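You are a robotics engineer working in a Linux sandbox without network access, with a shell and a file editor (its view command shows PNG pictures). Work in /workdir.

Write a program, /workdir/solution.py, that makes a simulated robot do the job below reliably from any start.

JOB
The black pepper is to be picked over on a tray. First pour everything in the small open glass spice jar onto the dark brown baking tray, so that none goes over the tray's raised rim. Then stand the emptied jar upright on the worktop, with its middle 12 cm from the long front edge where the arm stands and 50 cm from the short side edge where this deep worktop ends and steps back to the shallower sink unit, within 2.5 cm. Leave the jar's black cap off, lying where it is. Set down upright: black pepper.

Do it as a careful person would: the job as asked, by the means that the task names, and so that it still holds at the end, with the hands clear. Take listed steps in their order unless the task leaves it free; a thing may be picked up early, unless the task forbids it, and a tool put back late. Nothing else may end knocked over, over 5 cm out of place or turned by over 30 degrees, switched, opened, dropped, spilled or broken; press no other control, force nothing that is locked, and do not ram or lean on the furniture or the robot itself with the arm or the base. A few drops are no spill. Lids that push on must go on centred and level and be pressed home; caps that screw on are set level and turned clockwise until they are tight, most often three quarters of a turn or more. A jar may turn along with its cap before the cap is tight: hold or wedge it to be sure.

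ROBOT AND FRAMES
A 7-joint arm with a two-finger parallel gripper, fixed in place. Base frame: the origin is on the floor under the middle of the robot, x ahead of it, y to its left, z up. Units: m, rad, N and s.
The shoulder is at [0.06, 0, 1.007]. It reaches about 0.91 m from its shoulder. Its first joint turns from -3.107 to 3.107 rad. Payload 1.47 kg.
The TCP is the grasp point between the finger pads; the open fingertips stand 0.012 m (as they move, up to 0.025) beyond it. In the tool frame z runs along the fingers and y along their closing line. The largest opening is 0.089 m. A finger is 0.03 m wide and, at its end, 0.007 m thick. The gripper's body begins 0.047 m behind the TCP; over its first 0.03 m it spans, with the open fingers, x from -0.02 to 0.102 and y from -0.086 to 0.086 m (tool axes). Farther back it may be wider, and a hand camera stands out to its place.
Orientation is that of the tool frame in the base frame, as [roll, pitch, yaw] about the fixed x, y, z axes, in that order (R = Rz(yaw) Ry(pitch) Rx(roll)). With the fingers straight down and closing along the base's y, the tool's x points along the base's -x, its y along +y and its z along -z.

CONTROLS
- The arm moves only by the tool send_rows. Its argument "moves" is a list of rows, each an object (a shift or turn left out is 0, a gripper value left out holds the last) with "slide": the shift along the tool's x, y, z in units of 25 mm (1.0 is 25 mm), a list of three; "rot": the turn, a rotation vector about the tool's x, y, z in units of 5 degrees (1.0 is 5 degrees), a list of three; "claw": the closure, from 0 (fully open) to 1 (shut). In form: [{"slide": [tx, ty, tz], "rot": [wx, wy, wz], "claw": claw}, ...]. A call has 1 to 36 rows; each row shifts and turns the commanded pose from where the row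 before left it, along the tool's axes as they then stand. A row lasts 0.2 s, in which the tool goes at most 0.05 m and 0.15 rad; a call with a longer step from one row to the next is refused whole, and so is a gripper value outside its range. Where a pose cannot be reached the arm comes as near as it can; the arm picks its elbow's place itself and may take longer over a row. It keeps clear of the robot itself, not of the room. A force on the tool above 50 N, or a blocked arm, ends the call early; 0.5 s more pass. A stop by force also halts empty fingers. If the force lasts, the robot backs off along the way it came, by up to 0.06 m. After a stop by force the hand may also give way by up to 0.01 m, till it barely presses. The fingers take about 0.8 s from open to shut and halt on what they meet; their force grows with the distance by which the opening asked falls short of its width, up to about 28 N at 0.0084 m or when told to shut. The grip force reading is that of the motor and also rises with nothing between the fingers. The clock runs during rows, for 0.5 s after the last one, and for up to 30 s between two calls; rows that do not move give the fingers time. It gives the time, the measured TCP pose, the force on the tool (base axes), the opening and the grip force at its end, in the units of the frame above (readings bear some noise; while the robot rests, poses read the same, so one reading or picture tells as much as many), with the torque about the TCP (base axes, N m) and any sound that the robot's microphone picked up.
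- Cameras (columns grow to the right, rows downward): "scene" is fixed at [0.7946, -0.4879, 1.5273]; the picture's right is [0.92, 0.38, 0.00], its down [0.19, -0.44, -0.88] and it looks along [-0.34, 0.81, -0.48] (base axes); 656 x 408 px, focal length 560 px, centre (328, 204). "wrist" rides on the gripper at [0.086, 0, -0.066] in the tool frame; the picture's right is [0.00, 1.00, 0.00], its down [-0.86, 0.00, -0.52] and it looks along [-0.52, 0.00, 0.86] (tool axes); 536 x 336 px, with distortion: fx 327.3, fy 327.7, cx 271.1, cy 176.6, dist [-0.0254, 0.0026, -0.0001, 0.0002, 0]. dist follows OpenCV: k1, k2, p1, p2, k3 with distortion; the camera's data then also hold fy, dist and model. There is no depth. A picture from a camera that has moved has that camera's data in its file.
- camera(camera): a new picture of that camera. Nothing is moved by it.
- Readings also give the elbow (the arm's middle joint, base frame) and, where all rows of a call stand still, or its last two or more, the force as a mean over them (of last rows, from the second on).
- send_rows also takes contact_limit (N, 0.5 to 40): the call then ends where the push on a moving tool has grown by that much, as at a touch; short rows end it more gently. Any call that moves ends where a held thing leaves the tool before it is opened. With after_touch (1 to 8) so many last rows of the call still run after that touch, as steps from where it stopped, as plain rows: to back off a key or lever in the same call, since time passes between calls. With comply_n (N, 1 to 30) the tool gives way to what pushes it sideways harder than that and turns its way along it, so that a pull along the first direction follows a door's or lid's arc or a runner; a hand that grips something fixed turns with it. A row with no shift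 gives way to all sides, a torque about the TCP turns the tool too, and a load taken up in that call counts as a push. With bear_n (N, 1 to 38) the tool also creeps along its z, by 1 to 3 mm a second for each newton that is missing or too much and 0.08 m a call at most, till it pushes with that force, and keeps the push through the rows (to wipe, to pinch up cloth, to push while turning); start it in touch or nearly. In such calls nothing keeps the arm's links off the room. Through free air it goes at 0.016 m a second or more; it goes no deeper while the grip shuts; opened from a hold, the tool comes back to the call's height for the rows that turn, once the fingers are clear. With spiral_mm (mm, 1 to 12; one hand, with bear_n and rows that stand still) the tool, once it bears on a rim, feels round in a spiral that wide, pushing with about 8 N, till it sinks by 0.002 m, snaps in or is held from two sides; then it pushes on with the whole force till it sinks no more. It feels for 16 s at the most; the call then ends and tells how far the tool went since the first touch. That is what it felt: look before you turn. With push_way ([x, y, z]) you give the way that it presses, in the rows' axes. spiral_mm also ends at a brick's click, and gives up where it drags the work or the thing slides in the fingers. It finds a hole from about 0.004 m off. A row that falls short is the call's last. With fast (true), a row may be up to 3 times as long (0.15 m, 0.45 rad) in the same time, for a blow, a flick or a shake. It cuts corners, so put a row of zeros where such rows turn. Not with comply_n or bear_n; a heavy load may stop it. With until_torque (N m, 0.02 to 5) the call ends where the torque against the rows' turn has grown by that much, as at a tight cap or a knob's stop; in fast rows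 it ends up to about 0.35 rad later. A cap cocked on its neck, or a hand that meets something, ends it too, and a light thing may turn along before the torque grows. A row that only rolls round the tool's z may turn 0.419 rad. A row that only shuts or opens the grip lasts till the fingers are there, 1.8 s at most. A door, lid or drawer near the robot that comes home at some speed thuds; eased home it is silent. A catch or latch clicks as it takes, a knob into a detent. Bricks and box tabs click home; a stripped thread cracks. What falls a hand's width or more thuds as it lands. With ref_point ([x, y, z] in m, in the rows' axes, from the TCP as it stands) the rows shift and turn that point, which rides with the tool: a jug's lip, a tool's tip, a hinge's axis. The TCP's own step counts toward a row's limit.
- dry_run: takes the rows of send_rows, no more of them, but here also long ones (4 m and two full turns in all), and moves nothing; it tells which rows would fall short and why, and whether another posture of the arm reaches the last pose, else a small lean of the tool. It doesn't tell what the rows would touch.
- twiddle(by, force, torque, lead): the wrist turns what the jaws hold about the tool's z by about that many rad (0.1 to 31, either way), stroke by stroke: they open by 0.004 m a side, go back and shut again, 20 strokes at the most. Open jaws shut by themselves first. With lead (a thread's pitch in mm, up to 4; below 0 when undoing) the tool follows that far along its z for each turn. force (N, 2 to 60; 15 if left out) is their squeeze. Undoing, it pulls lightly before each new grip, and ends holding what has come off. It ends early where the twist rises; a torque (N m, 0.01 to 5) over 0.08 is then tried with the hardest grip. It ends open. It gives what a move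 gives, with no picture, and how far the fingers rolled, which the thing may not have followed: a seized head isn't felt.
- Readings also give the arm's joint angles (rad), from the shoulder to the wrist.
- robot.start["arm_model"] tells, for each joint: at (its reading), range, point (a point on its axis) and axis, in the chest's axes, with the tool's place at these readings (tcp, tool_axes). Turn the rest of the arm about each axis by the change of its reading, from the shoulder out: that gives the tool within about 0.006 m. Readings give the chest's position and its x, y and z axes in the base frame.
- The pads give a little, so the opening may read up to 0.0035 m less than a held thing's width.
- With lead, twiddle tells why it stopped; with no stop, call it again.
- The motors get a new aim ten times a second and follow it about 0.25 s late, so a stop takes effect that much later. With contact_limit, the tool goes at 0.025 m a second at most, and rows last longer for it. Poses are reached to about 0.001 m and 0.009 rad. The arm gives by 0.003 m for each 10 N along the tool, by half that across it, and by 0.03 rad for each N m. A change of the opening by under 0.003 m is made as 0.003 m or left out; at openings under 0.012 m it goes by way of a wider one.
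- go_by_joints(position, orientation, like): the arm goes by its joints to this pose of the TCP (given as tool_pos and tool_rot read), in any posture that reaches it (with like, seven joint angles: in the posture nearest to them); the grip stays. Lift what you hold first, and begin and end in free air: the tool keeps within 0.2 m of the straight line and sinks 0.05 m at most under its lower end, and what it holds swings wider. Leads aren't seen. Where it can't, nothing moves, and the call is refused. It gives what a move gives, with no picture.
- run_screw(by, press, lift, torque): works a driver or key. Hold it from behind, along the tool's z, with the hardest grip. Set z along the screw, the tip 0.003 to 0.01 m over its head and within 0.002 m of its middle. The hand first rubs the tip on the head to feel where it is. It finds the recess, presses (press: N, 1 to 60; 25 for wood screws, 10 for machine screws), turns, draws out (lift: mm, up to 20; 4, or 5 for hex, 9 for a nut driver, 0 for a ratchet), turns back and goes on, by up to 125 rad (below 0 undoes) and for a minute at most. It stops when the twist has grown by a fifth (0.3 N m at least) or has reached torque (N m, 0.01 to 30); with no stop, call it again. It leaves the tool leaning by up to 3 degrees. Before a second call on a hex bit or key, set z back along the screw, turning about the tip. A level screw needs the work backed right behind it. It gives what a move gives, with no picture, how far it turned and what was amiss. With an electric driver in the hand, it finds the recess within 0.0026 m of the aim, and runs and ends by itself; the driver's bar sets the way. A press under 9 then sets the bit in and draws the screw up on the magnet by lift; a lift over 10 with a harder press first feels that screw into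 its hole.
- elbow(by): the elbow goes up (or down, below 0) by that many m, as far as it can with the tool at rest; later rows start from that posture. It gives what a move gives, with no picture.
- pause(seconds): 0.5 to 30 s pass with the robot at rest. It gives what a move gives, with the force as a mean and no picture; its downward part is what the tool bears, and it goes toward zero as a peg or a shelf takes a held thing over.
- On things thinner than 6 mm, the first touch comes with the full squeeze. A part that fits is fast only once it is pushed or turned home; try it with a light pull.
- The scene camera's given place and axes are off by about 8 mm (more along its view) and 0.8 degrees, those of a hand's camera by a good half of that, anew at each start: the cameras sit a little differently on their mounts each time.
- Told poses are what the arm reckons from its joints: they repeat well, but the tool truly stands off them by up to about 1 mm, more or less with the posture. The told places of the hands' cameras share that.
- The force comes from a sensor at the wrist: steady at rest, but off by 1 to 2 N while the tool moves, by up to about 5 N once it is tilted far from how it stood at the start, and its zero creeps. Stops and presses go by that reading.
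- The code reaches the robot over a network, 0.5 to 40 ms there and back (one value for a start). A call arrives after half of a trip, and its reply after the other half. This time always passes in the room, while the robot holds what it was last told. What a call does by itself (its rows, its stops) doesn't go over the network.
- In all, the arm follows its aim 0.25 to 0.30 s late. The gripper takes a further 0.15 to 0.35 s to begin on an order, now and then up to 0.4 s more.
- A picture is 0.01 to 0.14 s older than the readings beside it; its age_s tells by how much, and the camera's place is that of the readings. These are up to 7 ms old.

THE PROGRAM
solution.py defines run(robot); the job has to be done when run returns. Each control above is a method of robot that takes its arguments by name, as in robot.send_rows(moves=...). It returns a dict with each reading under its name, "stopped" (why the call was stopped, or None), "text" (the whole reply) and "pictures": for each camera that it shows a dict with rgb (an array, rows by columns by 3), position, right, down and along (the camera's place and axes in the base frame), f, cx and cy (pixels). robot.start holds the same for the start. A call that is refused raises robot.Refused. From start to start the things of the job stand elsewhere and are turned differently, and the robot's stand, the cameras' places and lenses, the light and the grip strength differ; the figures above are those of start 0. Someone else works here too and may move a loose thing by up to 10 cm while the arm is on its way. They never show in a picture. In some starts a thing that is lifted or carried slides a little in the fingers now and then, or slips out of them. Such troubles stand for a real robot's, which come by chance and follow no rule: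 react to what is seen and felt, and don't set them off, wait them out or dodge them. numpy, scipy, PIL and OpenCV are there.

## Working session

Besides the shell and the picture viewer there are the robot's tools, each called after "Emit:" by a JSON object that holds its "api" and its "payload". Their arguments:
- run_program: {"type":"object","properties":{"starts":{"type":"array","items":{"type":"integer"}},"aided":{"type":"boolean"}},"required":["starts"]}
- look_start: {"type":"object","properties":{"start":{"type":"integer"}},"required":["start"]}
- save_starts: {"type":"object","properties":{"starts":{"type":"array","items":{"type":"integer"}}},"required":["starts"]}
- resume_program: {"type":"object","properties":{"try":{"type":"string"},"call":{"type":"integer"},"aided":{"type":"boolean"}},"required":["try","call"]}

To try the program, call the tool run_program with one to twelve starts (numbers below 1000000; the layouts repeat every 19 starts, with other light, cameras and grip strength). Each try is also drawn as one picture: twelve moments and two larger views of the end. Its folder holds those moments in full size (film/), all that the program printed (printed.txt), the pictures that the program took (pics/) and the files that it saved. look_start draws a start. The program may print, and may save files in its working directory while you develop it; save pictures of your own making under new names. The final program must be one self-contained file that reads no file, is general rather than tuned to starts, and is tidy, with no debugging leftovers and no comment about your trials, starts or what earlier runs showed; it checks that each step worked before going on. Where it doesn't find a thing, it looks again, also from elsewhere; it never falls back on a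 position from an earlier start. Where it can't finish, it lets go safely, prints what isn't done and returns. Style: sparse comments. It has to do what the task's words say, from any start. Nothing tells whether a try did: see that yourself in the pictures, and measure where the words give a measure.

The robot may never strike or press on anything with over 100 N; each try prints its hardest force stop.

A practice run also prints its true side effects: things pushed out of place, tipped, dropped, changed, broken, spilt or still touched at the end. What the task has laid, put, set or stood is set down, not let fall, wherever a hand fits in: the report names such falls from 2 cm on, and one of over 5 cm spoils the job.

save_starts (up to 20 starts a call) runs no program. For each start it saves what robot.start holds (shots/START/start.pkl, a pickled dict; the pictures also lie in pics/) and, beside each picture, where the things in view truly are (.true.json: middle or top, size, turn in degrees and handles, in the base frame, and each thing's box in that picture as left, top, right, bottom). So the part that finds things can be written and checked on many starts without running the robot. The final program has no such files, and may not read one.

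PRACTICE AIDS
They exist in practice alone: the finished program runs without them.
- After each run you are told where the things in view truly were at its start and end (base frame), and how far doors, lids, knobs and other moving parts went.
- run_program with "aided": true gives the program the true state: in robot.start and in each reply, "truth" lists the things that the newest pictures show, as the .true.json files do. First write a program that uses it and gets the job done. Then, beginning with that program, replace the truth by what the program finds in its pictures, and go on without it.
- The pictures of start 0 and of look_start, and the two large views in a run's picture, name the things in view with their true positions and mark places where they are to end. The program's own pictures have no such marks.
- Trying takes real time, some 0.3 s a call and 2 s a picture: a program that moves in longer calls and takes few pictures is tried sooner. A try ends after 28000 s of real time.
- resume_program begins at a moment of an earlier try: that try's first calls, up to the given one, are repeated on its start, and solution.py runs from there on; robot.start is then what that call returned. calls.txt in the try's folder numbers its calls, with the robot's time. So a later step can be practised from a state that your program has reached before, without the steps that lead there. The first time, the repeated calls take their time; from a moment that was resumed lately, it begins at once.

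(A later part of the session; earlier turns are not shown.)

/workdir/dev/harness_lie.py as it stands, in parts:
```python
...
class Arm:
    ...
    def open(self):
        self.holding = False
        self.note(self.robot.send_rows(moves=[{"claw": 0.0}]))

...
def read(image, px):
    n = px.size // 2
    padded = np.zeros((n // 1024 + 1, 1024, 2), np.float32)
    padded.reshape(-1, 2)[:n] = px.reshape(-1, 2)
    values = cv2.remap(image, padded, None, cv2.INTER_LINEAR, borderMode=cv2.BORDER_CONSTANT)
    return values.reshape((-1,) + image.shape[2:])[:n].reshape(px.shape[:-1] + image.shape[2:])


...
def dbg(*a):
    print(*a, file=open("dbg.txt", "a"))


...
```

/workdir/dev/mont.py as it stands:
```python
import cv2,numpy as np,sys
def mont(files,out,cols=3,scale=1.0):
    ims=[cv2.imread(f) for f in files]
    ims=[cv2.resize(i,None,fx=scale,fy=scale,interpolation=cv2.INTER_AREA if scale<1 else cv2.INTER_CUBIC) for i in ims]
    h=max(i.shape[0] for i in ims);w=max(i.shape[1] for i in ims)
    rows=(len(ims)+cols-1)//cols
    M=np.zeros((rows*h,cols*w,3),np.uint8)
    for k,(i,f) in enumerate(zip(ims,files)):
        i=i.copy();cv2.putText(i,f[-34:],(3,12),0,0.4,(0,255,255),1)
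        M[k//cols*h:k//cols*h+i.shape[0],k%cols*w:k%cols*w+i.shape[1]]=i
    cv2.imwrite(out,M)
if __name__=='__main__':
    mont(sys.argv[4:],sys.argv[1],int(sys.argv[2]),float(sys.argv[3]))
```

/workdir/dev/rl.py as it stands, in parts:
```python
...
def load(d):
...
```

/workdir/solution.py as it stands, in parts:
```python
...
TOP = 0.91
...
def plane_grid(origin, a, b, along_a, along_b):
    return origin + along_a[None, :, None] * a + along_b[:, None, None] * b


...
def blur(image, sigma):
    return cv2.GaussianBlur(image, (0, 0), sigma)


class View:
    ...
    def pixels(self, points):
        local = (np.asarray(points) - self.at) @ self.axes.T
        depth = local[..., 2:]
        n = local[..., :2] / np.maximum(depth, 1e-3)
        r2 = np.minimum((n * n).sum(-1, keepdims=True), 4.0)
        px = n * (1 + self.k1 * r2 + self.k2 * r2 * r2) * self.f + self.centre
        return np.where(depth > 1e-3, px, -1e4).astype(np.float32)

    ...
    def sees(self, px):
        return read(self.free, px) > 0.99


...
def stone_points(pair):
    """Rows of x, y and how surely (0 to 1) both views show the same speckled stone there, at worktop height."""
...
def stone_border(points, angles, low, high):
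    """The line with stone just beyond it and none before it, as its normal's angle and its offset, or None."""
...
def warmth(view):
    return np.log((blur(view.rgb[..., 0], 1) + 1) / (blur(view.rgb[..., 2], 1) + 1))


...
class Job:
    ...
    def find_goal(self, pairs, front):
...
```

```bash
cd /workdir; cat solution.py | sed -n 420,1100p
```

```text
# Jar

def edge_directions(view, sigma):
    """Edge directions as doubled-angle vectors, of about unit length along clean edges."""
    gy, gx = np.gradient(blur(view.light, 0.7))
    norm = gx * gx + gy * gy + 0.015 ** 2
    return blur(np.dstack([gy * gy - gx * gx, -2 * gx * gy]) / norm[..., None], sigma) * view.free[..., None]


def jar_outline(eye, feet, axis):
    """Points, tangents and weights along the edges that the jar, standing or lying, shows to the eye."""
    out = eye - feet
    out -= (out * axis).sum(-1, keepdims=True) * axis
    distance = np.linalg.norm(out, axis=-1, keepdims=True) + 1e-6
    near = (out / distance)[:, None]
    side = np.cross(axis, near)
    graze = np.arccos(np.minimum(JAR_RADIUS / distance, 1))
    aslant, full = np.minimum(distance / 0.12, 1), np.ones_like(distance)
    arc, heights = np.linspace(-1, 1, 12), np.linspace(0.008, 0.064, 12)[:, None]
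    parts = [(JAR_RADIUS, sign * graze + 0 * arc, heights, aslant) for sign in (-1, 1)]
    if axis[2]:
        parts += [(NECK_RADIUS, full * np.arange(32) * np.pi / 16, JAR_HEIGHT, full),
                  (JAR_RADIUS, np.pi + (np.pi - graze) * arc, FILL_HEIGHT, full),
                  (JAR_RADIUS, graze * arc, 0.003, aslant)]
    else:
        parts += [(JAR_RADIUS, full * arc, height, full) for height in BAND_HEIGHTS]
        parts += [(NECK_RADIUS, sign * graze + np.zeros(6), np.linspace(0.08, 0.097, 6)[:, None], full) for sign in (-1, 1)]
    points, tangents, weights = [], [], []
    for radius, angle, height, weight in parts:
        c, s = np.cos(angle)[..., None], np.sin(angle)[..., None]
        points.append(feet[:, None] + radius * (c * near + s * side) + height * axis)
        tangents.append(c * side - s * near if np.isscalar(height) else axis + 0 * c)
        weights.append(weight + 0 * angle)
    return np.hstack(points), np.hstack(tangents), np.hstack(weights)


def outline_match(view, edges, points, tangents, weights):
    """How well the picture's edges run along an outline, and how much of the outline is in view."""
    px = view.pixels(points)
    tx, ty = np.moveaxis(view.pixels(points + 0.001 * tangents) - px, -1, 0)
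    ex, ey = np.moveaxis(read(edges, px), -1, 0)
    agreement = (ex * (tx * tx - ty * ty) + ey * 2 * tx * ty) / (tx * tx + ty * ty + 1e-9)
    weights = weights / weights.sum(-1, keepdims=True)
    return (agreement * weights).sum(-1), (view.sees(px) * weights).sum(-1)


def jar_scores(views, middle, reach, step, axes):
    """Candidate feet around middle and, for each direction of the jar's axis, how well they fit the views."""
    span = np.arange(-reach, reach, step)
    feet = plane_grid(middle, X, Y, span, span).reshape(-1, 3)
    edges = [edge_directions(view, max(1.0, 0.42 * step * view.f[0] / (view.at[2] - TOP))) for view in views]
    shades = [(blur(view.light, 2) < np.percentile(view.light, 92) - 0.3) * view.free for view in views]
    total, seen = np.zeros((2, len(axes), len(feet)))
    for k, axis in enumerate(axes):
        fills = [view.pixels(feet + 0.062 * axis) for view in views]
        dark = np.any([read(shade, px) > 0.5 for shade, px in zip(shades, fills)], axis=0)
        for view, edge, px in zip(views, edges, fills):
            candidates = np.flatnonzero(dark & view.sees(px))
            for i in range(0, len(candidates), 3000):
                part = candidates[i:i + 3000]
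                score, share = outline_match(view, edge, *jar_outline(view.at, feet[part], axis))
                total[k, part] += score
                seen[k, part] += share
    return feet, total / np.maximum(seen, 0.8 * min(len(views), 3))


def fit_jar(views, middle, reach):
    """The likeliest foot of the standing jar within reach of middle, and its score."""
    for step in (0.003, 0.0007):
        feet, scores = jar_scores(views, middle, reach, step, [UP])
        middle, reach = feet[scores.argmax()], 0.005
    return middle, scores.max()


def fit_lying_jar(views, middle, reach):
    """The likeliest foot of the lying jar within reach of middle, the azimuth of its mouth, and its score."""
    middle, azimuths = middle + JAR_RADIUS * UP, np.radians(np.arange(0, 360, 10))
    for step in (0.004, 0.001):
        feet, scores = jar_scores(views, middle, reach, step, [heading(azimuth) for azimuth in azimuths])
        k, i = np.unravel_index(scores.argmax(), scores.shape)
        middle, azimuth, reach = feet[i], azimuths[k], 0.008
        azimuths = azimuth + np.radians(np.arange(-8, 9, 2))
    return middle, azimuth, scores.max()


def jar_hang(view, arm):
    """How far the held jar's foot hangs below the TCP, from the dark disc that shows through its neck."""
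    if arm.width < BODY_WIDTHS[0]:
        return JAR_HEIGHT - 0.007
    ahead, across = unit(at_height(arm.R[:, 2], 0)), arm.R[:, 1]
    angles = np.linspace(-2, 2, 48)[:, None]
    spokes = np.cos(angles) * ahead + np.sin(angles) * across
    centres = plane_grid(arm.p, ahead, across, np.arange(-0.012, 0.012, 0.0007), np.arange(-0.005, 0.005, 0.0007))
    light, soft, frame = blur(view.light, 1.2), blur(view.light, 5), np.ones_like(view.light)

    def score(hang):
        throats = centres.reshape(-1, 1, 3) + (THROAT_HEIGHT - hang) * UP
        rings = [view.pixels(throats + (THROAT_RADIUS + off) * spokes) for off in (0.0008, -0.0008, -0.004)]
        outer, inner, core = [read(light, px) for px in rings]
        middle = read(soft, view.pixels(throats + 0.004 * ahead))
        contrast = np.tanh((outer - inner - np.abs(inner - middle) / 2 - np.abs(core - middle) / 2) / 0.3)
        seen = read(frame, rings[0]) > 0.99
        return ((contrast * seen).sum(1) / np.maximum(seen.sum(1), 30)).max()

    return max(np.arange(0.025, 0.096, 0.002), key=score)


# The job

class Job:
    def __init__(self, robot):
        self.robot, self.arm = robot, Arm(robot)
        self.mount = np.zeros(6)
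        self.hang = GRIP_HEIGHT
        self.regrips = self.pours = 0
        self.bare = np.inf
        self.tray_refound = self.poured = self.placed = False

    def snap(self):
        reply = self.robot.camera(camera="wrist")
        return View(reply["pictures"]["wrist"], self.arm, self.mount)

    def look(self, target, back=0.0, height=0.48):
        """A view of a spot on the worktop, from above it or from a little nearer the arm."""
        arm = self.arm
        azimuth = min((arm.azimuth(target) + 2) % (2 * np.pi) - 2, MAST_AZIMUTH)
        radius = np.clip((target - arm.shoulder) @ heading(azimuth) - back, 0.32, 0.6)
        eye = arm.shoulder + radius * heading(azimuth) + height * UP
        along, right = unit(target - eye), heading(azimuth - np.pi / 2)
        right = unit(right - (right @ along) * along)
        R = np.column_stack([right, np.cross(along, right), along]) @ CAMERA_AXES
        with suppress(Blocked):
            arm.go(eye - R @ CAMERA_AT, R, [azimuth, -0.3, 0, 1.3, 0, 1.3, 0])
        return self.snap()

    def look_twice(self, target):
        first, arm = self.look(target), self.arm
        with suppress(Blocked):
            arm.move(arm.p + 0.05 * arm.R[:, 1] + 0.035 * heading(arm.azimuth(arm.p)))
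        return [first, self.snap()]

    def station(self, along, inward):
        return self.front + along * self.along + inward * self.inward

    def set_front(self, angle, offset):
        self.inward, self.along = heading(angle), heading(angle - np.pi / 2)
        self.front = self.arm.shoulder + (offset - self.arm.shoulder @ self.inward) * self.inward

    def survey(self):
        arm = self.arm
        for azimuth in arm.azimuth(arm.p) + np.array([0, -0.7, 0.7, -1.4, 1.4]):
            pairs = [self.look_twice(arm.shoulder + 0.38 * heading(azimuth))]
            front = stone_border(stone_points(pairs[0]), azimuth + np.radians(np.arange(-80, 81)), 0.1, 0.6)
            if front:
                break
        else:
            raise Stuck("the worktop's front edge wasn't found")
        self.set_front(*front)
        pairs += [self.look_twice(self.station(along, 0.1)) for along in (0.33, 0.0, -0.4)]
        views = sum(pairs, []) + [self.look(self.station(0.07, 0.42), back=0.22)]
        self.mount = mount_error(views, self.station(0, 0.2))
        for view in views:
            view.correct(self.mount)
        self.find_goal(pairs, front)
        self.find_tray(views[-1])
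        self.jar, score = fit_jar(views, self.station(0, 0.2), 0.6)
        dbg("survey", self.mount.round(4), "goal", self.goal.round(4), "tray", self.tray.centre.round(3), round(self.tray.fit, 2), round(self.tray.seen, 2), "jar", self.jar.round(3), round(score, 2))
        if score < JAR_FOUND:
            self.search_jar([])

    def find_goal(self, pairs, front):
        points = np.vstack([stone_points(pair) for pair in pairs])
        angles = front[0] + np.radians(np.arange(-8, 8.1, 0.2))
        front = stone_border(points, angles, front[1] - 0.08, front[1] + 0.08)
        if not front:
            raise Stuck("the worktop's front edge wasn't found")
        self.set_front(*front)
        for farther in (-0.6, -0.25, -0.8, None):
            depth = (points[:, :2] - self.front[:2]) @ self.inward[:2]
            side = stone_border(points[(depth > 0.02) & (depth < 0.22)], [front[0] - np.pi / 2], -1.2, 0.2)
            if side:
                break
            if farther is None:
                raise Stuck("the worktop's side edge wasn't found")
            pairs.append(self.look_twice(self.station(farther, 0.12)))
            points = np.vstack([points, stone_points(pairs[-1])])
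        corner, views = self.station(side[1] - self.front @ self.along, 0), sum(pairs, [])
        from_side = FROM_SIDE + edge_offset(views, corner, self.inward, self.along, 0.02, 0.22)
        from_front = FROM_FRONT + edge_offset(views, corner, self.along, self.inward, 0.25, 0.75)
        self.goal = corner + from_side * self.along + from_front * self.inward
        self.side = 1 if self.arm.azimuth(self.goal) > 0 else -1

    def find_tray(self, view):
        views = [view]
        for elsewhere in ((-0.25, 0.4), (0.35, 0.4), (0, 0.2), (0, 0.55), None):
            tray = Tray(views, self.station(0, 0.35), 0.55, np.radians(np.arange(0, 180, 4)))
            if tray.fit > TRAY_FOUND and tray.seen > 0.75:
                self.tray = tray.refit(views)
                return
            if elsewhere:
                glimpsed = tray.fit > TRAY_FOUND and tray.seen > 0.15
                views.append(self.look(tray.centre if glimpsed else self.station(*elsewhere), back=0.22))
        raise Stuck("the tray wasn't found")

    def floor(self, p):
        return at_height(p, TOP + TRAY_FLOOR * (self.tray.margin(p) > 0))

    def credible(self, foot, score):
        """The dark jar shows less against the tray, where it is believed only near its last place."""
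        return score > (0.3 if self.tray.margin(foot) > 0 and apart(foot, self.jar) < 0.03 else JAR_FOUND)

    def search_jar(self, likely):
        """Look over the worktop until the jar shows, and stand it up if it lies."""
        stations = ((0, 0.12), (0.33, 0.12), (0.1, 0.42), (-0.3, 0.12))
        best, best_score = None, 0.0
        for spot in likely + [self.station(*station) for station in stations]:
            spot = at_height(spot, TOP)
            views = [self.look(spot, back=back, height=0.4) for back in (0.04, 0.16)]
            foot, score = fit_jar(views, spot, 0.3)
            dbg("search", foot.round(3), round(score, 2))
            if score > best_score and self.credible(foot, score):
                best, best_score = foot, score
            if best_score > 0.5:
                break
            lying = self.sight_lying_jar(views, spot)
            if lying:
                return self.stand_up(*lying)
        if best is None:
            raise Stuck("the jar wasn't found")
        self.jar = self.floor(best)

    def sight_lying_jar(self, views, spot):
        """The foot and azimuth of the jar if closer looks show it lying at rest, else None."""
        foot, azimuth, score = fit_lying_jar(views, spot, 0.25)
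        dbg("lying", foot.round(3), round(np.degrees(azimuth)), round(score, 2))
        for _ in range(3):
            if score < 0.37:
                break
            last, middle = foot, self.floor(foot + JAR_HEIGHT / 2 * heading(azimuth))
            foot, azimuth, score = fit_lying_jar([self.look(middle, height=0.3)], middle, 0.15)
            dbg("lying", foot.round(3), round(np.degrees(azimuth)), round(score, 2))
            if score > JAR_FOUND and apart(foot, last) < 0.01:
                return foot, azimuth
        return None

    def sight_jar(self, reach):
        """Update the jar's place from a new picture; tell how far it changed, or None if it isn't seen."""
        foot, score = fit_jar([self.snap()], self.floor(self.jar), reach)
        dbg("sight", foot.round(4), round(score, 2))
        if not self.credible(foot, score):
            return None
        change, self.jar = apart(foot, self.jar), self.floor(foot)
        return change

    def hand_azimuth(self, p):
        """The fingers point across the line from the shoulder, the more so the nearer p is."""
        radius = apart(p, self.arm.shoulder)
        slant = np.interp(radius, [0.3, 0.4, 0.5, 0.6, 0.8], [80, 65, 52, 45, 35])
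        return self.arm.azimuth(p) + self.side * np.radians(slant)

    def grip_pose(self, foot, back=0.0, rise=0.0):
        R = hand_axes(self.hand_azimuth(foot), GRIP_DIP)
        return foot + (GRIP_HEIGHT + rise) * UP - back * R[:, 2], R

    def back_off(self):
        with suppress(Blocked):
            self.arm.move(self.arm.p - 0.10 * self.arm.R[:, 2] + 0.02 * UP, step=0.015)

    def rise(self):
        with suppress(Blocked):
            self.arm.move(at_height(self.arm.p, max(self.arm.p[2], TOP + 0.23)))

    def pick_up(self):
        arm, side = self.arm, self.side
        for tries in range(6):
            self.rise()
            p, R = self.grip_pose(self.jar, 0.16, 0.11)
            arm.go(p, R, [arm.azimuth(p) - 0.4 * side, 0, 0, 2.2, 1.4 * side, 1.2, -2.2 * side])
            change = self.sight_jar(0.15)
            if change is not None and change < 0.03 and self.close_in():
                return
            if change is None or tries % 2:
                self.rise()
                self.search_jar([self.jar])
        raise Stuck("the jar couldn't be gripped")

    def close_in(self):
        arm = self.arm
        arm.move(*self.grip_pose(self.jar, 0.10, 0.02))
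        change = self.sight_jar(0.13)
        if change is None or change > 0.015:
            return False
        arm.move(*self.grip_pose(self.jar, 0.05), step=0.015)
        change = self.sight_jar(0.02)
        if change is not None and change < 0.01:
            arm.move(*self.grip_pose(self.jar), step=0.01, contact_limit=8)
            arm.shut()
            if arm.holding:
                return True
            arm.open()
        self.back_off()
        return False

    def stand_up(self, foot, azimuth):
        """Take the jar, lying with its mouth toward azimuth, from above and stand it before the tray."""
        arm = self.arm
        grip = self.floor(foot + 0.057 * heading(azimuth)) + 0.029 * UP
        above = at_height(grip, TOP + 0.12)
        radial = arm.azimuth(grip)
        azimuth = radial + wrap(azimuth - radial)
        upright, leaning = hand_axes(azimuth, np.pi / 2), hand_axes(azimuth, np.pi / 2 + RAISING_DIP)
        arm.go(above + 0.03 * UP, upright, [radial, 0, 0, 1.6, 0, 1.5, radial - azimuth])
        arm.move(grip + 0.035 * UP, leaning)
        arm.move(grip, step=0.01, contact_limit=8)
        arm.shut()
        if not arm.holding:
            raise Blocked("the lying jar couldn't be gripped")
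        arm.move(above, upright, step=0.01)
        spot = at_height(self.lookout(), above[2])
        final = self.hand_azimuth(spot)
        arm.follow([(above + t * (spot - above), hand_axes(azimuth + t * (final - azimuth), np.pi / 2))
                    for t in np.linspace(0, 1, 37)[1:]])
        arm.move(at_height(spot, TOP + 0.09), hand_axes(final, RAISING_DIP))
        self.release()

    def carry_height(self):
        return TOP + max(GRIP_HEIGHT, self.hang) + CLEARANCE

    def lift(self):
        if abs(self.arm.p[2] - self.carry_height()) > 0.003:
            self.arm.move(at_height(self.arm.p, self.carry_height()), step=0.01)

    def carry(self, p, R=None):
        """Bring the jar over p; on the tray's rim, make sure that it hasn't slid down against it."""
        arm = self.arm
        R = self.grip_pose(p)[1] if R is None else R
        self.lift()
        way = arm.line(at_height(p, arm.p[2]), R, 0.003)
        margins = np.array([self.tray.margin(P) for P, _ in way]) - 0.004
        crossings = np.flatnonzero(np.diff(margins > 0))
        if len(crossings) and abs(margins[0]) > 0.015:
            arm.move(*way[crossings[0]], step=0.015)
            self.check_grip()
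            self.lift()
        arm.move(at_height(p, arm.p[2]), R, step=0.015)

    def check_grip(self):
        """Measure how low the jar hangs; a full jar that has slid far is to be gripped anew."""
        view = self.snap()
        self.hang = jar_hang(view, self.arm)
        dbg("hang", round(self.hang, 3), self.arm.p.round(3), self.arm.width)
        slid = self.hang > GRIP_HEIGHT + SLIDE_LIMIT and self.regrips < 4 and self.tray.margin(self.arm.p) < 0.03
        if not self.pours and (slid or self.arm.width < BODY_WIDTHS[0]):
            self.regrips += 1
            raise Slipped("the jar slid down in the fingers")
        return view

    def lookout(self):
        """A spot just outside the rim, as far to the front as lets the hand's camera face the tray."""
        for bearing in np.radians(np.arange(0, 61, 3)):
            toward = turn(UP, self.side * bearing) @ self.inward
            local = np.abs(turn(UP, -self.tray.yaw) @ toward)[:2] + 1e-6
            spot = self.tray.centre - ((TRAY_SIZE / 2 + 0.06) / local).min() * toward
            if heading(self.hand_azimuth(spot)) @ toward > np.cos(np.radians(20)):
                break
        return spot

    def aim(self):
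        """The spot the pepper is to fall on: the tray's middle, as far as the arm reaches."""
        centre = self.tray.centre
        return centre - max(0, apart(centre, self.arm.shoulder) - 0.78) * heading(self.arm.azimuth(centre))

    def pour_pose(self, roll):
        """The pose with the jar rolled over by that many degrees, its mouth ending just short of the aim."""
        aim = self.aim()

        def attitude(degrees):
            R = hand_axes(self.hand_azimuth(aim), np.interp(degrees, [0, 70, 150, 180], [GRIP_DIP, 0.1, 0.1, -0.09]))
            return turn(R[:, 2], self.side * np.radians(degrees)) @ R

        mouth = at_height(attitude(135) @ attitude(0).T @ UP, 0)
        R = attitude(roll)
        z = max(self.carry_height(), TOP + TRAY_RIM + 0.008 - (HAND_CORNERS @ R[2]).min())
        return at_height(aim - (JAR_HEIGHT - self.hang) * mouth - 0.025 * unit(mouth), z), R

    def reach_tray(self):
        """Bring the jar over the tray, following it if it was moved; give the view of it from the lookout."""
        confirmed = 0
        for _ in range(5):
            self.carry(self.lookout())
            view = self.check_grip()
            tray = self.tray.refit([view])
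            dbg("tray", tray.centre.round(3), round(tray.fit, 2), round(tray.seen, 2))
            clear = tray.fit > 0.5 and tray.seen > 0.25
            if not clear and not self.tray_refound:
                break
            if clear and apart(tray.centre, self.tray.centre) > 0.03:
                self.tray = tray
                continue
            confirmed += 1
            self.carry(*self.pour_pose(0))
            tray = self.tray.refit([self.check_grip()])
            dbg("over", tray.centre.round(3), round(tray.fit, 2), round(tray.seen, 2))
            if confirmed > 1 or apart(tray.centre, self.tray.centre) < 0.04:
                return view
        raise TrayLost("the tray's place stayed uncertain")

    def pour(self):
        arm = self.arm
        self.bare = min(self.bare, graininess(self.reach_tray(), self.aim()))
        rolls = np.r_[0:95:5, 96:181:2]
        poses = [self.pour_pose(roll) for roll in rolls]
        self.carry(*poses[0])
        self.pours += 1
        with suppress(Blocked):
            arm.follow(poses[1:])
        arm.wait(1.5)
        reached = rolls[np.argmax([np.trace(R.T @ arm.R) for _, R in poses])]
        arm.follow([self.pour_pose(roll) for roll in np.linspace(reached, 0, 37)[1:]])
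        self.check_grip()
        self.carry(self.lookout())
        after = self.check_grip()
        dbg("grain", reached, self.bare, graininess(after, self.aim()))
        self.poured = reached > 165 and graininess(after, self.aim()) > 1.5 * self.bare

    def release(self):
        """Lower a held jar until it stands, which two touches at one height confirm, and clear the hand."""
        arm = self.arm
        with suppress(Slipped):
            for _ in range(4):
                height = arm.p[2]
                if not (arm.holding and arm.touch_down(TOP + 0.03)) or height - arm.p[2] < 0.003:
                    break
        dbg("down", arm.p.round(4), arm.width)
        if arm.width < 0.08:
            self.jar = self.floor(arm.p)
            arm.open()
        self.back_off()

    def let_go(self):
        """Stand a held jar on flat ground, away from the rim and the pepper, and clear the hand."""
        margin = self.tray.margin(self.arm.p)
        with suppress(Mishap):
            if self.arm.holding and margin > -0.025 and (self.pours or margin < 0.03):
                self.carry(self.lookout())
        self.release()

    def attempt(self):
        self.pick_up()
        self.hang = GRIP_HEIGHT
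        self.lift()
        self.check_grip()
        while not self.poured and self.pours < 3:
            self.pour()
        self.carry(self.goal)
        self.release()
        self.placed = self.sight_jar(0.06) is not None and apart(self.jar, self.goal) < 0.012

    def run(self):
        self.survey()
        for _ in range(10):
            try:
                self.attempt()
                trouble = "the jar didn't come to stand at its spot"
            except Mishap as mishap:
                trouble = str(mishap)
                dbg("mishap", trouble, self.arm.p.round(3), self.arm.width)
                self.let_go()
                if isinstance(mishap, TrayLost):
                    self.rise()
                    self.find_tray(self.look(self.tray.centre, back=0.22))
                    self.tray_refound = True
            if self.placed:
                return
        raise Stuck(trouble)


def run(robot):
    job = Job(robot)
    try:
        job.run()
    except (Stuck, Mishap, robot.Refused) as trouble:
        print(f"Stopped: {trouble}.")
        if job.arm.holding:
            job.let_go()
    job.rise()
    if not job.poured:
        print("Not done: the pepper wasn't seen poured out on the tray.")
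    if not job.placed:
        print("Not done: the jar wasn't seen standing at its spot.")


def dbg(*a):
    print(*a, file=open("dbg.txt", "a"))
```

```bash
cd /workdir; sed -i 's/if len(crossings) and abs(margins\[0\]) > 0.015:/if len(crossings) and abs(margins[0]) > 0.03:/' solution.py; python -c "import solution"; cat dev/sm.sh; cat dev/heaps.sh; ls
```

```text
#!/bin/bash
# one line per try
for d in /workdir/runs/$1_*; do echo "$(basename $d): $(cat $d/printed.txt | tr '\n' ' ') $(awk '/^hang/{printf "h%d ",$2*1000} /^tray/{printf "T%s ",$(NF-1)} /^mishap/{printf "<%s> ",$0} /^grain/{printf "g%d:%.1f ",$2,$4/($3+1e-9)} /^search/{printf "S%s ",$NF} /^sight/{printf "s%s ",$NF} /^over/{printf "o "}' $d/dbg.txt)"; done
#!/bin/bash
cd /workdir; python3 dev/mont.py dev/a.png 4 0.75 $(for d in runs/$1_*; do ls $d/pics/*_wrist.png | tail -2 | head -1; done)
dev
pics
runs
shots
solution.py
start0
```

Emit:
{"api": "run_program", "payload": {"starts": [111,112,113,114,115,116,117,118,119,120,121,122]}}

```text
start 111: the program ran to its end; ended at 85 s after 52 calls; force stops 0; side effects: none; picture: runs/018_start111/film.png
truly, at the start (base frame, m): black pepper jar middle [0.665, 0.156, 0.96], turned 144.0 degrees; baking tray middle [0.69, 0.524, 0.922], turned -45.0 degrees; front ledge top [0.948, -0.183, 0.91], turned -45.0 degrees
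truly, at the end (base frame, m): black pepper jar middle [0.445, 0.286, 0.96], turned 166.0 degrees; baking tray middle [0.69, 0.524, 0.922], turned -45.0 degrees; lid middle [0.297, 0.481, 0.919], turned -45.0 degrees; top pan unit pan drawer middle [0.48, 0.426, 0.784], slid to 0.0 (shut 0.0, open 0.475)
truly, parts that move: top pan unit pan drawer slides from 0 (shut) to 475 (open) mm: 0 at the start, 0 to 0 on the way, 0 at the end; middle pan unit pan drawer slides from 0 (shut) to 475 (open) mm: 0 at the start, 0 to 0 on the way, 0 at the end

start 112: the program ran to its end; ended at 87 s after 52 calls; force stops 0; side effects: none; picture: runs/018_start112/film.png
truly, at the start (base frame, m): black pepper jar middle [0.416, 0.212, 0.96], turned -2.0 degrees; baking tray middle [0.766, 0.355, 0.922], turned 136.0 degrees; lid middle [0.297, 0.41, 0.919], turned -45.0 degrees
truly, at the end (base frame, m): black pepper jar middle [0.447, 0.216, 0.96], turned -8.0 degrees; baking tray middle [0.766, 0.355, 0.922], turned 136.0 degrees; lid middle [0.297, 0.41, 0.919], turned -45.0 degrees; top pan unit pan drawer middle [0.48, 0.355, 0.784], slid to 0.0 (shut 0.0, open 0.475)
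truly, parts that move: top pan unit pan drawer slides from 0 (shut) to 475 (open) mm: 0 at the start, 0 to 0 on the way, 0 at the end; middle pan unit pan drawer slides from 0 (shut) to 475 (open) mm: 0 at the start, 0 to 0 on the way, 0 at the end

start 113: the program ran to its end; ended at 89 s after 53 calls; force stops 0; side effects: none; picture: runs/018_start113/film.png
truly, at the start (base frame, m): black pepper jar middle [0.546, 0.043, 0.96], turned 35.0 degrees; baking tray middle [0.709, 0.414, 0.922], turned -136.0 degrees; lid middle [0.297, 0.41, 0.919], turned -45.0 degrees
truly, at the end (base frame, m): black pepper jar middle [0.447, 0.216, 0.96], turned 70.0 degrees; baking tray middle [0.709, 0.414, 0.922], turned -136.0 degrees; lid middle [0.297, 0.41, 0.919], turned -45.0 degrees; top pan unit pan drawer middle [0.48, 0.355, 0.784], slid to 0.0 (shut 0.0, open 0.475)
truly, parts that move: oven mode dial turns from 0 (shut) to 270 (open) degrees: 0 at the start, 0 to 0 on the way, 0 at the end; top pan unit pan drawer slides from 0 (shut) to 475 (open) mm: 0 at the start, 0 to 0 on the way, 0 at the end

start 114: the program ran to its end; ended at 86 s after 52 calls; force stops 0; side effects: none; picture: runs/018_start114/film.png
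truly, at the start (base frame, m): black pepper jar middle [0.655, 0.091, 0.96], turned -33.0 degrees; baking tray middle [0.655, 0.417, 0.922], turned -45.0 degrees; lid middle [0.262, 0.375, 0.919], turned -45.0 degrees; cereal bowl middle [0.382, 0.651, 0.944], turned -45.0 degrees; wooden spoon middle [0.495, 0.537, 0.918], turned 47.0 degrees
truly, at the end (base frame, m): black pepper jar middle [0.411, 0.183, 0.96], turned 18.0 degrees; baking tray middle [0.655, 0.417, 0.922], turned -45.0 degrees; lid middle [0.262, 0.375, 0.919], turned -45.0 degrees
truly, parts that move: top pan unit pan drawer slides from 0 (shut) to 475 (open) mm: 0 at the start, 0 to 0 on the way, 0 at the end; middle pan unit pan drawer slides from 0 (shut) to 475 (open) mm: 0 at the start, 0 to 0 on the way, 0 at the end

start 115: the program ran to its end; ended at 88 s after 62 calls; force stops 0; side effects: none; picture: runs/018_start115/film.png
truly, at the start (base frame, m): black pepper jar middle [0.482, 0.49, 0.96], turned -155.0 degrees; baking tray middle [0.191, 0.726, 0.922], turned -88.0 degrees; lid middle [-0.13, 0.4, 0.919], turned 0.0 degrees; wooden spoon middle [-0.08, 0.68, 0.918], turned 92.0 degrees; cereal bowl middle [-0.24, 0.68, 0.944], turned 0.0 degrees
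truly, at the end (base frame, m): black pepper jar middle [0.108, 0.37, 0.96], turned -96.0 degrees; baking tray middle [0.191, 0.726, 0.922], turned -88.0 degrees; lid middle [-0.13, 0.4, 0.919], turned 0.0 degrees; top pan unit pan drawer middle [0.039, 0.491, 0.784], slid to 0.0 (shut 0.0, open 0.475)
truly, parts that move: top pan unit pan drawer slides from 0 (shut) to 475 (open) mm: 0 at the start, 0 to 0 on the way, 0 at the end; middle pan unit pan drawer slides from 0 (shut) to 475 (open) mm: 0 at the start, 0 to 0 on the way, 0 at the end

start 116: the program ran to its end; ended at 88 s after 53 calls; force stops 0; side effects: none; picture: runs/018_start116/film.png
truly, at the start (base frame, m): black pepper jar middle [0.361, 0.233, 0.96], turned -171.0 degrees; baking tray middle [0.739, 0.376, 0.922], turned -42.0 degrees; front ledge top [0.948, -0.254, 0.91], turned -45.0 degrees
truly, at the end (base frame, m): black pepper jar middle [0.448, 0.222, 0.96], turned 172.0 degrees; baking tray middle [0.739, 0.376, 0.922], turned -42.0 degrees; front ledge top [0.948, -0.254, 0.91], turned -45.0 degrees; lid middle [0.297, 0.41, 0.919], turned -45.0 degrees; top pan unit pan drawer middle [0.48, 0.355, 0.784], slid to 0.0 (shut 0.0, open 0.475)
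truly, parts that move: top pan unit pan drawer slides from 0 (shut) to 475 (open) mm: 0 at the start, 0 to 0 on the way, 0 at the end; middle pan unit pan drawer slides from 0 (shut) to 475 (open) mm: 0 at the start, 0 to 0 on the way, 0 at the end

start 117: the program ran to its end; ended at 116 s after 79 calls; force stops 0; side effects: none; picture: runs/018_start117/film.png
truly, at the start (base frame, m): black pepper jar middle [0.413, -0.23, 0.96], turned -135.0 degrees; baking tray middle [0.655, -0.117, 0.922], turned -100.0 degrees; front ledge top [0.39, -0.8, 0.91], turned -90.0 degrees
truly, at the end (base frame, m): black pepper jar middle [0.373, -0.104, 0.96], turned -139.0 degrees; baking tray middle [0.655, -0.117, 0.922], turned -100.0 degrees; front ledge top [0.39, -0.8, 0.91], turned -90.0 degrees; lid middle [0.4, 0.13, 0.919], turned -90.0 degrees; wooden spoon middle [0.68, 0.08, 0.918], turned 2.0 degrees; cereal bowl middle [0.68, 0.24, 0.944], turned -90.0 degrees

start 118: the program ran to its end; ended at 145 s after 97 calls; force stops 0; side effects: none; picture: runs/018_start118/film.png
truly, at the start (base frame, m): black pepper jar middle [0.303, -0.325, 0.96], turned -146.0 degrees; baking tray middle [0.594, -0.478, 0.922], turned -135.0 degrees; front ledge top [-0.113, -0.735, 0.91], turned -135.0 degrees; lid middle [0.552, -0.085, 0.919], turned -135.0 degrees; top pan unit pan drawer middle [0.496, -0.268, 0.784], slid to 0.0 (shut 0.0, open 0.475)
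truly, at the end (base frame, m): black pepper jar middle [0.361, -0.232, 0.96], turned -121.0 degrees; baking tray middle [0.594, -0.478, 0.922], turned -135.0 degrees; front ledge top [-0.113, -0.735, 0.91], turned -135.0 degrees; lid middle [0.552, -0.085, 0.919], turned -135.0 degrees; top pan unit pan drawer middle [0.496, -0.268, 0.784], slid to 0.0 (shut 0.0, open 0.475)
truly, parts that move: top pan unit pan drawer slides from 0 (shut) to 475 (open) mm: 0 at the start, 0 to 0 on the way, 0 at the end; oven mode dial turns from 0 (shut) to 270 (open) degrees: 0 at the start, 0 to 0 on the way, 0 at the end; middle pan unit pan drawer slides from 0 (shut) to 475 (open) mm: 0 at the start, 0 to 0 on the way, 0 at the end

start 119: the program ran to its end; ended at 86 s after 52 calls; force stops 0; side effects: none; picture: runs/018_start119/film.png
truly, at the start (base frame, m): black pepper jar middle [0.276, -0.469, 0.96], turned -83.0 degrees; baking tray middle [0.48, -0.551, 0.922], turned 137.0 degrees; lid middle [0.481, -0.155, 0.919], turned -135.0 degrees
truly, at the end (base frame, m): black pepper jar middle [0.295, -0.299, 0.96], turned -76.0 degrees; baking tray middle [0.48, -0.551, 0.922], turned 137.0 degrees; lid middle [0.481, -0.155, 0.919], turned -135.0 degrees; wooden spoon middle [0.644, -0.389, 0.918], turned -43.0 degrees

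start 120: the program ran to its end; ended at 87 s after 55 calls; force stops 0; side effects: none; picture: runs/018_start120/film.png
truly, at the start (base frame, m): black pepper jar middle [0.413, 0.217, 0.96], turned -11.0 degrees; baking tray middle [0.598, 0.433, 0.922], turned 123.0 degrees; front ledge top [0.842, -0.219, 0.91], turned -45.0 degrees
truly, at the end (base frame, m): black pepper jar middle [0.338, 0.255, 0.96], turned 6.0 degrees; baking tray middle [0.598, 0.433, 0.922], turned 123.0 degrees; lid middle [0.191, 0.446, 0.919], turned -45.0 degrees
truly, parts that move: top pan unit pan drawer slides from 0 (shut) to 475 (open) mm: 0 at the start, 0 to 0 on the way, 0 at the end

start 121: the program ran to its end; ended at 85 s after 52 calls; force stops 0; side effects: none; picture: runs/018_start121/film.png
truly, at the start (base frame, m): black pepper jar middle [0.684, 0.054, 0.96], turned 159.0 degrees; baking tray middle [0.592, 0.537, 0.922], turned -45.0 degrees; front ledge top [0.912, -0.148, 0.91], turned -45.0 degrees
truly, at the end (base frame, m): black pepper jar middle [0.41, 0.325, 0.96], turned -152.0 degrees; baking tray middle [0.592, 0.537, 0.922], turned -45.0 degrees; front ledge top [0.912, -0.148, 0.91], turned -45.0 degrees; lid middle [0.261, 0.516, 0.919], turned -45.0 degrees; top pan unit pan drawer middle [0.445, 0.461, 0.784], slid to 0.0 (shut 0.0, open 0.475)
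truly, parts that move: oven mode dial turns from 0 (shut) to 270 (open) degrees: 0 at the start, 0 to 0 on the way, 0 at the end; top pan unit pan drawer slides from 0 (shut) to 475 (open) mm: 0 at the start, 0 to 0 on the way, 0 at the end; middle pan unit pan drawer slides from 0 (shut) to 475 (open) mm: 0 at the start, 0 to 0 on the way, 0 at the end

start 122: the program ran to its end; ended at 86 s after 52 calls; force stops 0; side effects: none; picture: runs/018_start122/film.png
truly, at the start (base frame, m): black pepper jar middle [0.457, 0.01, 0.96], turned -108.0 degrees; baking tray middle [0.667, 0.338, 0.922], turned 134.0 degrees; front ledge top [0.948, -0.325, 0.91], turned -45.0 degrees
truly, at the end (base frame, m): black pepper jar middle [0.446, 0.146, 0.96], turned -91.0 degrees; baking tray middle [0.667, 0.338, 0.922], turned 134.0 degrees; front ledge top [0.948, -0.325, 0.91], turned -45.0 degrees; lid middle [0.297, 0.34, 0.919], turned -45.0 degrees
truly, parts that move: top pan unit pan drawer slides from 0 (shut) to 475 (open) mm: 0 at the start, 0 to 0 on the way, 0 at the end
```

```bash
cd /workdir; dev/sm.sh 018; dev/heaps.sh 018
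```

```text
018_start111:  s0.62 s0.61 s0.62 h47 h49 T0.97 h49 h47 o h41 h39 h37 g180:7.3 s0.67 
018_start112:  s0.6 s0.59 s0.62 h47 h49 T0.95 h47 h47 o h47 h47 h47 g180:11.6 s0.62 
018_start113:  s0.62 s0.65 s0.63 h49 h51 T0.82 h51 h51 o h51 h51 h49 g180:11.1 s0.67 
018_start114:  s0.62 s0.61 s0.62 h47 h49 T0.98 h49 h49 o h45 h45 h45 g180:7.8 s0.59 
018_start115:  s0.61 s0.6 s0.55 h51 h51 T0.94 h51 h49 o h49 h51 h51 g180:11.4 s0.6 
018_start116:  s0.57 s0.64 s0.65 h53 h53 T0.95 h53 h51 o h51 h53 h53 g180:7.5 s0.63 
018_start117:  s0.63 s0.58 s0.63 h47 h85 <mishap the jar slid down in the fingers [0.458 0.05  0.997] 0.042> s0.61 s0.47 S0.61 s0.55 s0.56 s0.57 h47 h47 T0.99 h47 h51 o h51 h53 h53 g180:9.8 s0.58 
018_start118:  s0.67 s0.63 s0.64 h89 <mishap the jar slid down in the fingers [ 0.304 -0.324  0.997] 0.0429> s0.7 s0.66 s0.65 h77 <mishap the jar slid down in the fingers [ 0.303 -0.321  0.997] 0.0421> s0.67 s0.67 s0.65 h89 <mishap the jar slid down in the fingers [ 0.304 -0.322  0.997] 0.0411> s0.67 s0.66 s0.66 h51 h53 T0.95 h53 h51 o h51 h59 h59 g180:9.2 s0.67 
018_start119:  s0.68 s0.63 s0.6 h47 h49 T0.99 h49 h47 o h49 h49 h49 g180:6.4 s0.65 
018_start120:  s0.65 s0.61 s0.67 h53 h55 T0.97 h55 h59 o h59 h63 h61 g180:6.8 s0.66 
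018_start121:  s0.61 s0.63 s0.61 h49 h49 T0.98 h49 h47 o h49 h49 h49 g180:5.3 s0.55 
018_start122:  s0.65 s0.59 s0.61 h49 h49 T0.97 h49 h49 o h49 h47 h49 g180:7.0 s0.6 
```

View /workdir/dev/a.png

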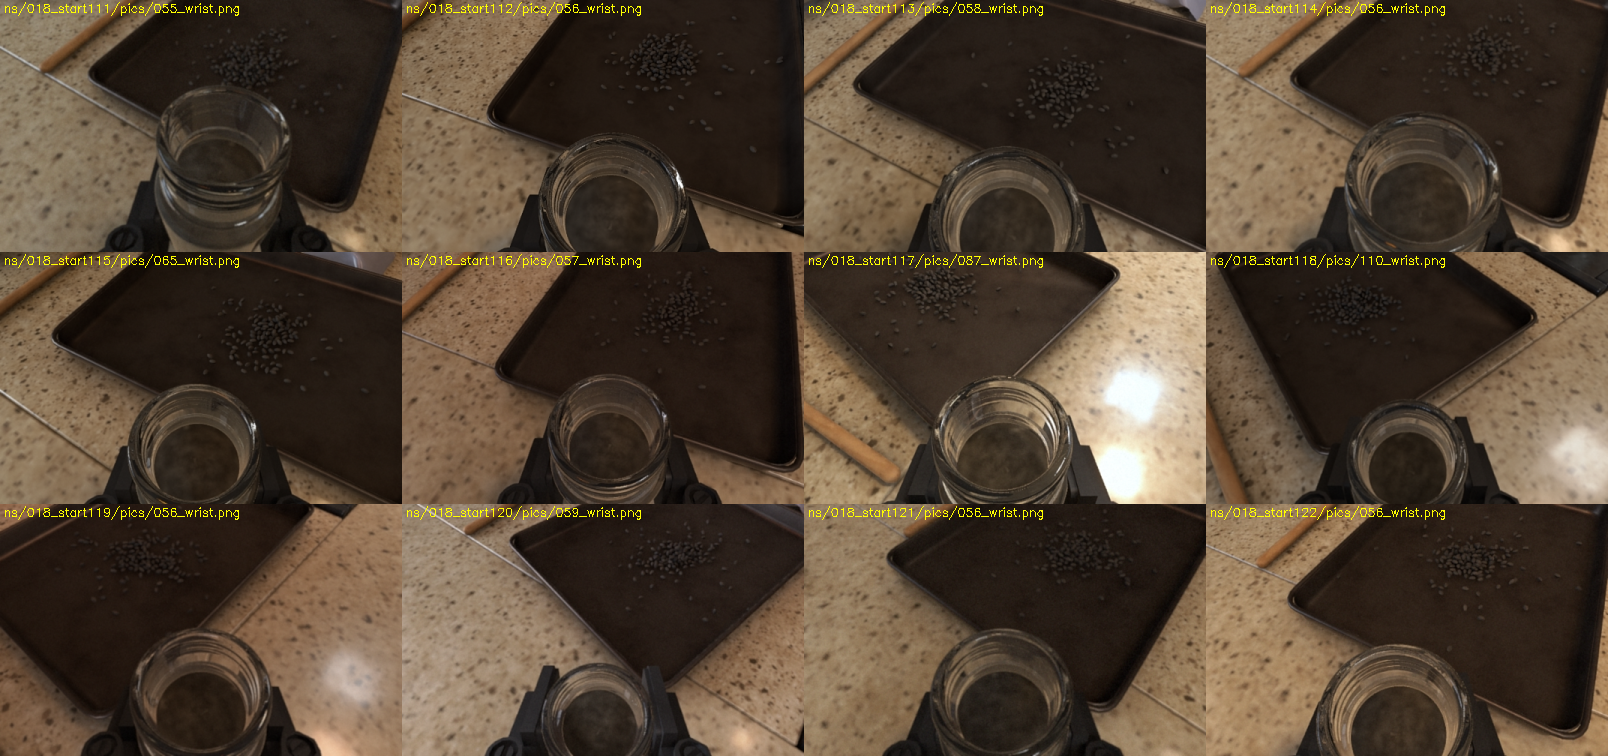

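```bash
cd /workdir; cat > dev/goalerr.py <<'E'
import glob,re,numpy as np
G={0:(.41,.184),1:(.11,.37),2:(.446,.22),3:(.37,-.11),4:(.361,-.233),5:(.29,-.304),6:(.339,.255),7:(.41,.326),8:(.446,.149),9:(.233,.361),10:(.34,.255),11:(.29,-.304),12:(.446,.291),13:(.37,-.11),14:(.233,.361),15:(.41,.255),16:(.446,.29),17:(.445,.219),18:(.446,.22)}
out=[]
for d in sorted(glob.glob('runs/01[3-9]_*')+glob.glob('runs/02*_*')):
    s=int(d.split('start')[1].split('_')[0])
    try: t=open(d+'/dbg.txt').read()
    except: continue
    m=re.search(r'goal \[([^\]]*)\]',t)
    if not m: continue
    g=np.array(m.group(1).split(),float)[:2]
    e=(g-G[s%19])*1000
    out.append((np.hypot(*e),d,e.round(1),re.search(r'survey \[([^\]]*)\]',t).group(1)))
out.sort(key=lambda x:-x[0])
for o in out[:8]: print(round(o[0],1),*o[1:])
print(len(out),np.median([o[0] for o in out]))
E
python dev/goalerr.py; cat runs/017_start108/dbg.txt; cat dev/rl.py
```

```text
8.7 runs/017_start108 [0.6 8.7]  0.0012  0.0016  0.0017 -0.004   0.0003  0.0053
5.2 runs/013_start80 [-3.9 -3.4] -0.0007 -0.0023 -0.0082  0.0044 -0.0042 -0.0021
5.2 runs/014_start80 [-3.9 -3.4] -0.0006 -0.0023 -0.0081  0.0043 -0.0041 -0.0018
3.6 runs/015_start1 [-2.2  2.8] -0.0036 -0.0004  0.0039 -0.0027  0.0028  0.0014
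3.1 runs/013_start73 [-3.   0.6]  0.0025 -0.0012  0.003  -0.0005  0.002  -0.0039
2.8 runs/018_start117 [2.5 1.3]  0.0012  0.0002  0.0082 -0.0011  0.0024 -0.0032
2.4 runs/018_start114 [0.8 2.3] -0.0012  0.0019  0.0033 -0.0046  0.0029 -0.0056
2.3 runs/016_start93 [2.2 0.6]  0.0012  0.0018 -0.0008  0.0001  0.0099 -0.0025
60 1.3095675624185679
survey [ 0.0012  0.0016  0.0017 -0.004   0.0003  0.0053] goal [ 0.3706 -0.1013  0.91  ] tray [ 0.671 -0.178  0.91 ] 0.9 0.95 jar [ 0.265 -0.438  0.91 ] 0.6
sight [ 0.2641 -0.4376  0.91  ] 0.63
sight [ 0.2653 -0.4378  0.91  ] 0.6
sight [ 0.2655 -0.4376  0.91  ] 0.61
hang 0.049 [ 0.266 -0.438  0.988] 0.0427
hang 0.051 [ 0.518 -0.037  1.022] 0.0425
tray [ 0.664 -0.168  0.91 ] 0.9 0.84
hang 0.051 [ 0.649 -0.238  1.019] 0.0425
over [ 0.671 -0.178  0.91 ] 0.65 0.13
hang 0.051 [ 0.649 -0.238  1.021] 0.0413
hang 0.051 [ 0.515 -0.038  1.02 ] 0.0413
grain 180 0.030688664 0.22511633
down [ 0.3709 -0.1013  0.9606] 0.0413
sight [ 0.3715 -0.0984  0.91  ] 0.63
import sys,re,glob,json,types;sys.path[:0]=['/workdir/dev','/workdir']
from solution import *
def load(d):
    txt=open(glob.glob(d+'/**/dbg.txt',recursive=True)[0]).read()
    m=np.array(re.search(r'survey \[([^\]]*)\]',txt).group(1).split(),float)
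    out={}
    for f in sorted(glob.glob(d+'/pics/*_wrist.json'))[1:]:
        pic=json.load(open(f));pic['rgb']=cv2.imread(f[:-4]+'png')[...,::-1]
        R=np.array([pic['right'],pic['down'],pic['along']]).T@CAMERA_AXES
        p=np.array(pic['position'])-R@CAMERA_AT
        out[int(f.split('/')[-1][:3])]=(pic,p,R)
    return m,out
def view(e,m,holding): return View(e[0],types.SimpleNamespace(p=e[1],R=e[2],width=0.042 if holding else 0.089,holding=holding),m)
```

```bash
cd /workdir; cat > dev/g108.py <<'E'
import sys;sys.path[:0]=['dev','.']
from rl import *
import solution as S
d=sys.argv[1]
m,P=load(d)
ks=sorted(P)[:8]
views=[view(P[k],m,False) for k in ks]
pairs=[views[i:i+2] for i in range(0,8,2)]
import pickle
J=Job.__new__(Job)
J.arm=types.SimpleNamespace(shoulder=np.array([0.06,0,TOP]),azimuth=lambda p:np.arctan2(p[1],p[0]-.06))
front=stone_border(stone_points(pairs[0]),np.radians(np.arange(-80,81)),0.1,0.6)
print(front)
def eo(views, origin, along, inward, start, end):
    across = np.arange(-0.026, 0.0101, 0.0005)
    grid = plane_grid(origin, along, inward, np.arange(start, end, 0.002), across)
    total = 1e-3 * -np.abs(across + 0.008)
    ims=[]
    print('origin',origin.round(4),inward.round(4))
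    for view in views:
        if (view.at - origin) @ inward > -0.02:
            px = view.pixels(grid)
            if view.sees(px).mean()>.2: ims.append(read(view.rgb,px))
            for image in (view.light, 2 * warmth(view)):
                slope = np.clip(np.gradient(read(blur(image, 0.7), px), axis=0), -0.03, 0.03)
                total += np.abs(cv2.blur(slope * view.sees(px).all(0), (25, 1))).sum(1)
    print(np.c_[across*1000,blur(total,2).ravel()][::2].round(1).tolist())
    if end<.3: cv2.imwrite('dev/a.png',cv2.resize(np.hstack(ims)[...,::-1],None,fx=4,fy=4))
    return across[blur(total, 2).argmax()]
S.edge_offset=eo
J.find_goal(pairs,front);print(J.goal)
E
python dev/g108.py runs/017_start108
```

```text
(np.float64(0.017453292519943295), np.float64(0.25500000000000017))
origin [0.259 0.387 0.91 ] [ 0. -1.  0.]
[[-26.0, 0.5], [-25.0, 0.5], [-24.0, 0.5], [-23.0, 0.4], [-22.0, 0.4], [-21.0, 0.5], [-20.0, 0.6], [-19.0, 0.8], [-18.0, 1.1], [-17.0, 1.6], [-16.0, 2.4], [-15.0, 3.5], [-14.0, 4.8], [-13.0, 5.7], [-12.0, 6.1], [-11.0, 5.9], [-10.0, 5.1], [-9.0, 4.1], [-8.0, 3.5], [-7.0, 3.3], [-6.0, 3.5], [-5.0, 3.7], [-4.0, 3.9], [-3.0, 3.9], [-2.0, 4.1], [-1.0, 4.4], [0.0, 4.4], [1.0, 3.9], [2.0, 3.1], [3.0, 2.4], [4.0, 1.8], [5.0, 1.4], [6.0, 1.2], [7.0, 1.1], [8.0, 1.0], [9.0, 1.0], [10.0, 1.1]]
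origin [0.259 0.387 0.91 ] [1. 0. 0.]
[[-26.0, 8.7], [-25.0, 8.8], [-24.0, 8.5], [-23.0, 8.0], [-22.0, 7.4], [-21.0, 6.8], [-20.0, 6.0], [-19.0, 5.2], [-18.0, 4.8], [-17.0, 5.7], [-16.0, 8.0], [-15.0, 11.7], [-14.0, 16.2], [-13.0, 21.0], [-12.0, 26.7], [-11.0, 33.1], [-10.0, 37.5], [-9.0, 39.3], [-8.0, 39.3], [-7.0, 36.6], [-6.0, 30.4], [-5.0, 22.3], [-4.0, 15.3], [-3.0, 10.1], [-2.0, 6.7], [-1.0, 5.1], [0.0, 4.6], [1.0, 4.4], [2.0, 4.4], [3.0, 4.5], [4.0, 4.8], [5.0, 5.0], [6.0, 5.3], [7.0, 5.3], [8.0, 5.1], [9.0, 4.8], [10.0, 4.7]]
[ 0.3705 -0.101   0.91  ][ WARN:0@0.803] global loadsave.cpp:1063 imwrite_ Unsupported depth image for selected encoder is fallbacked to CV_8U.
```

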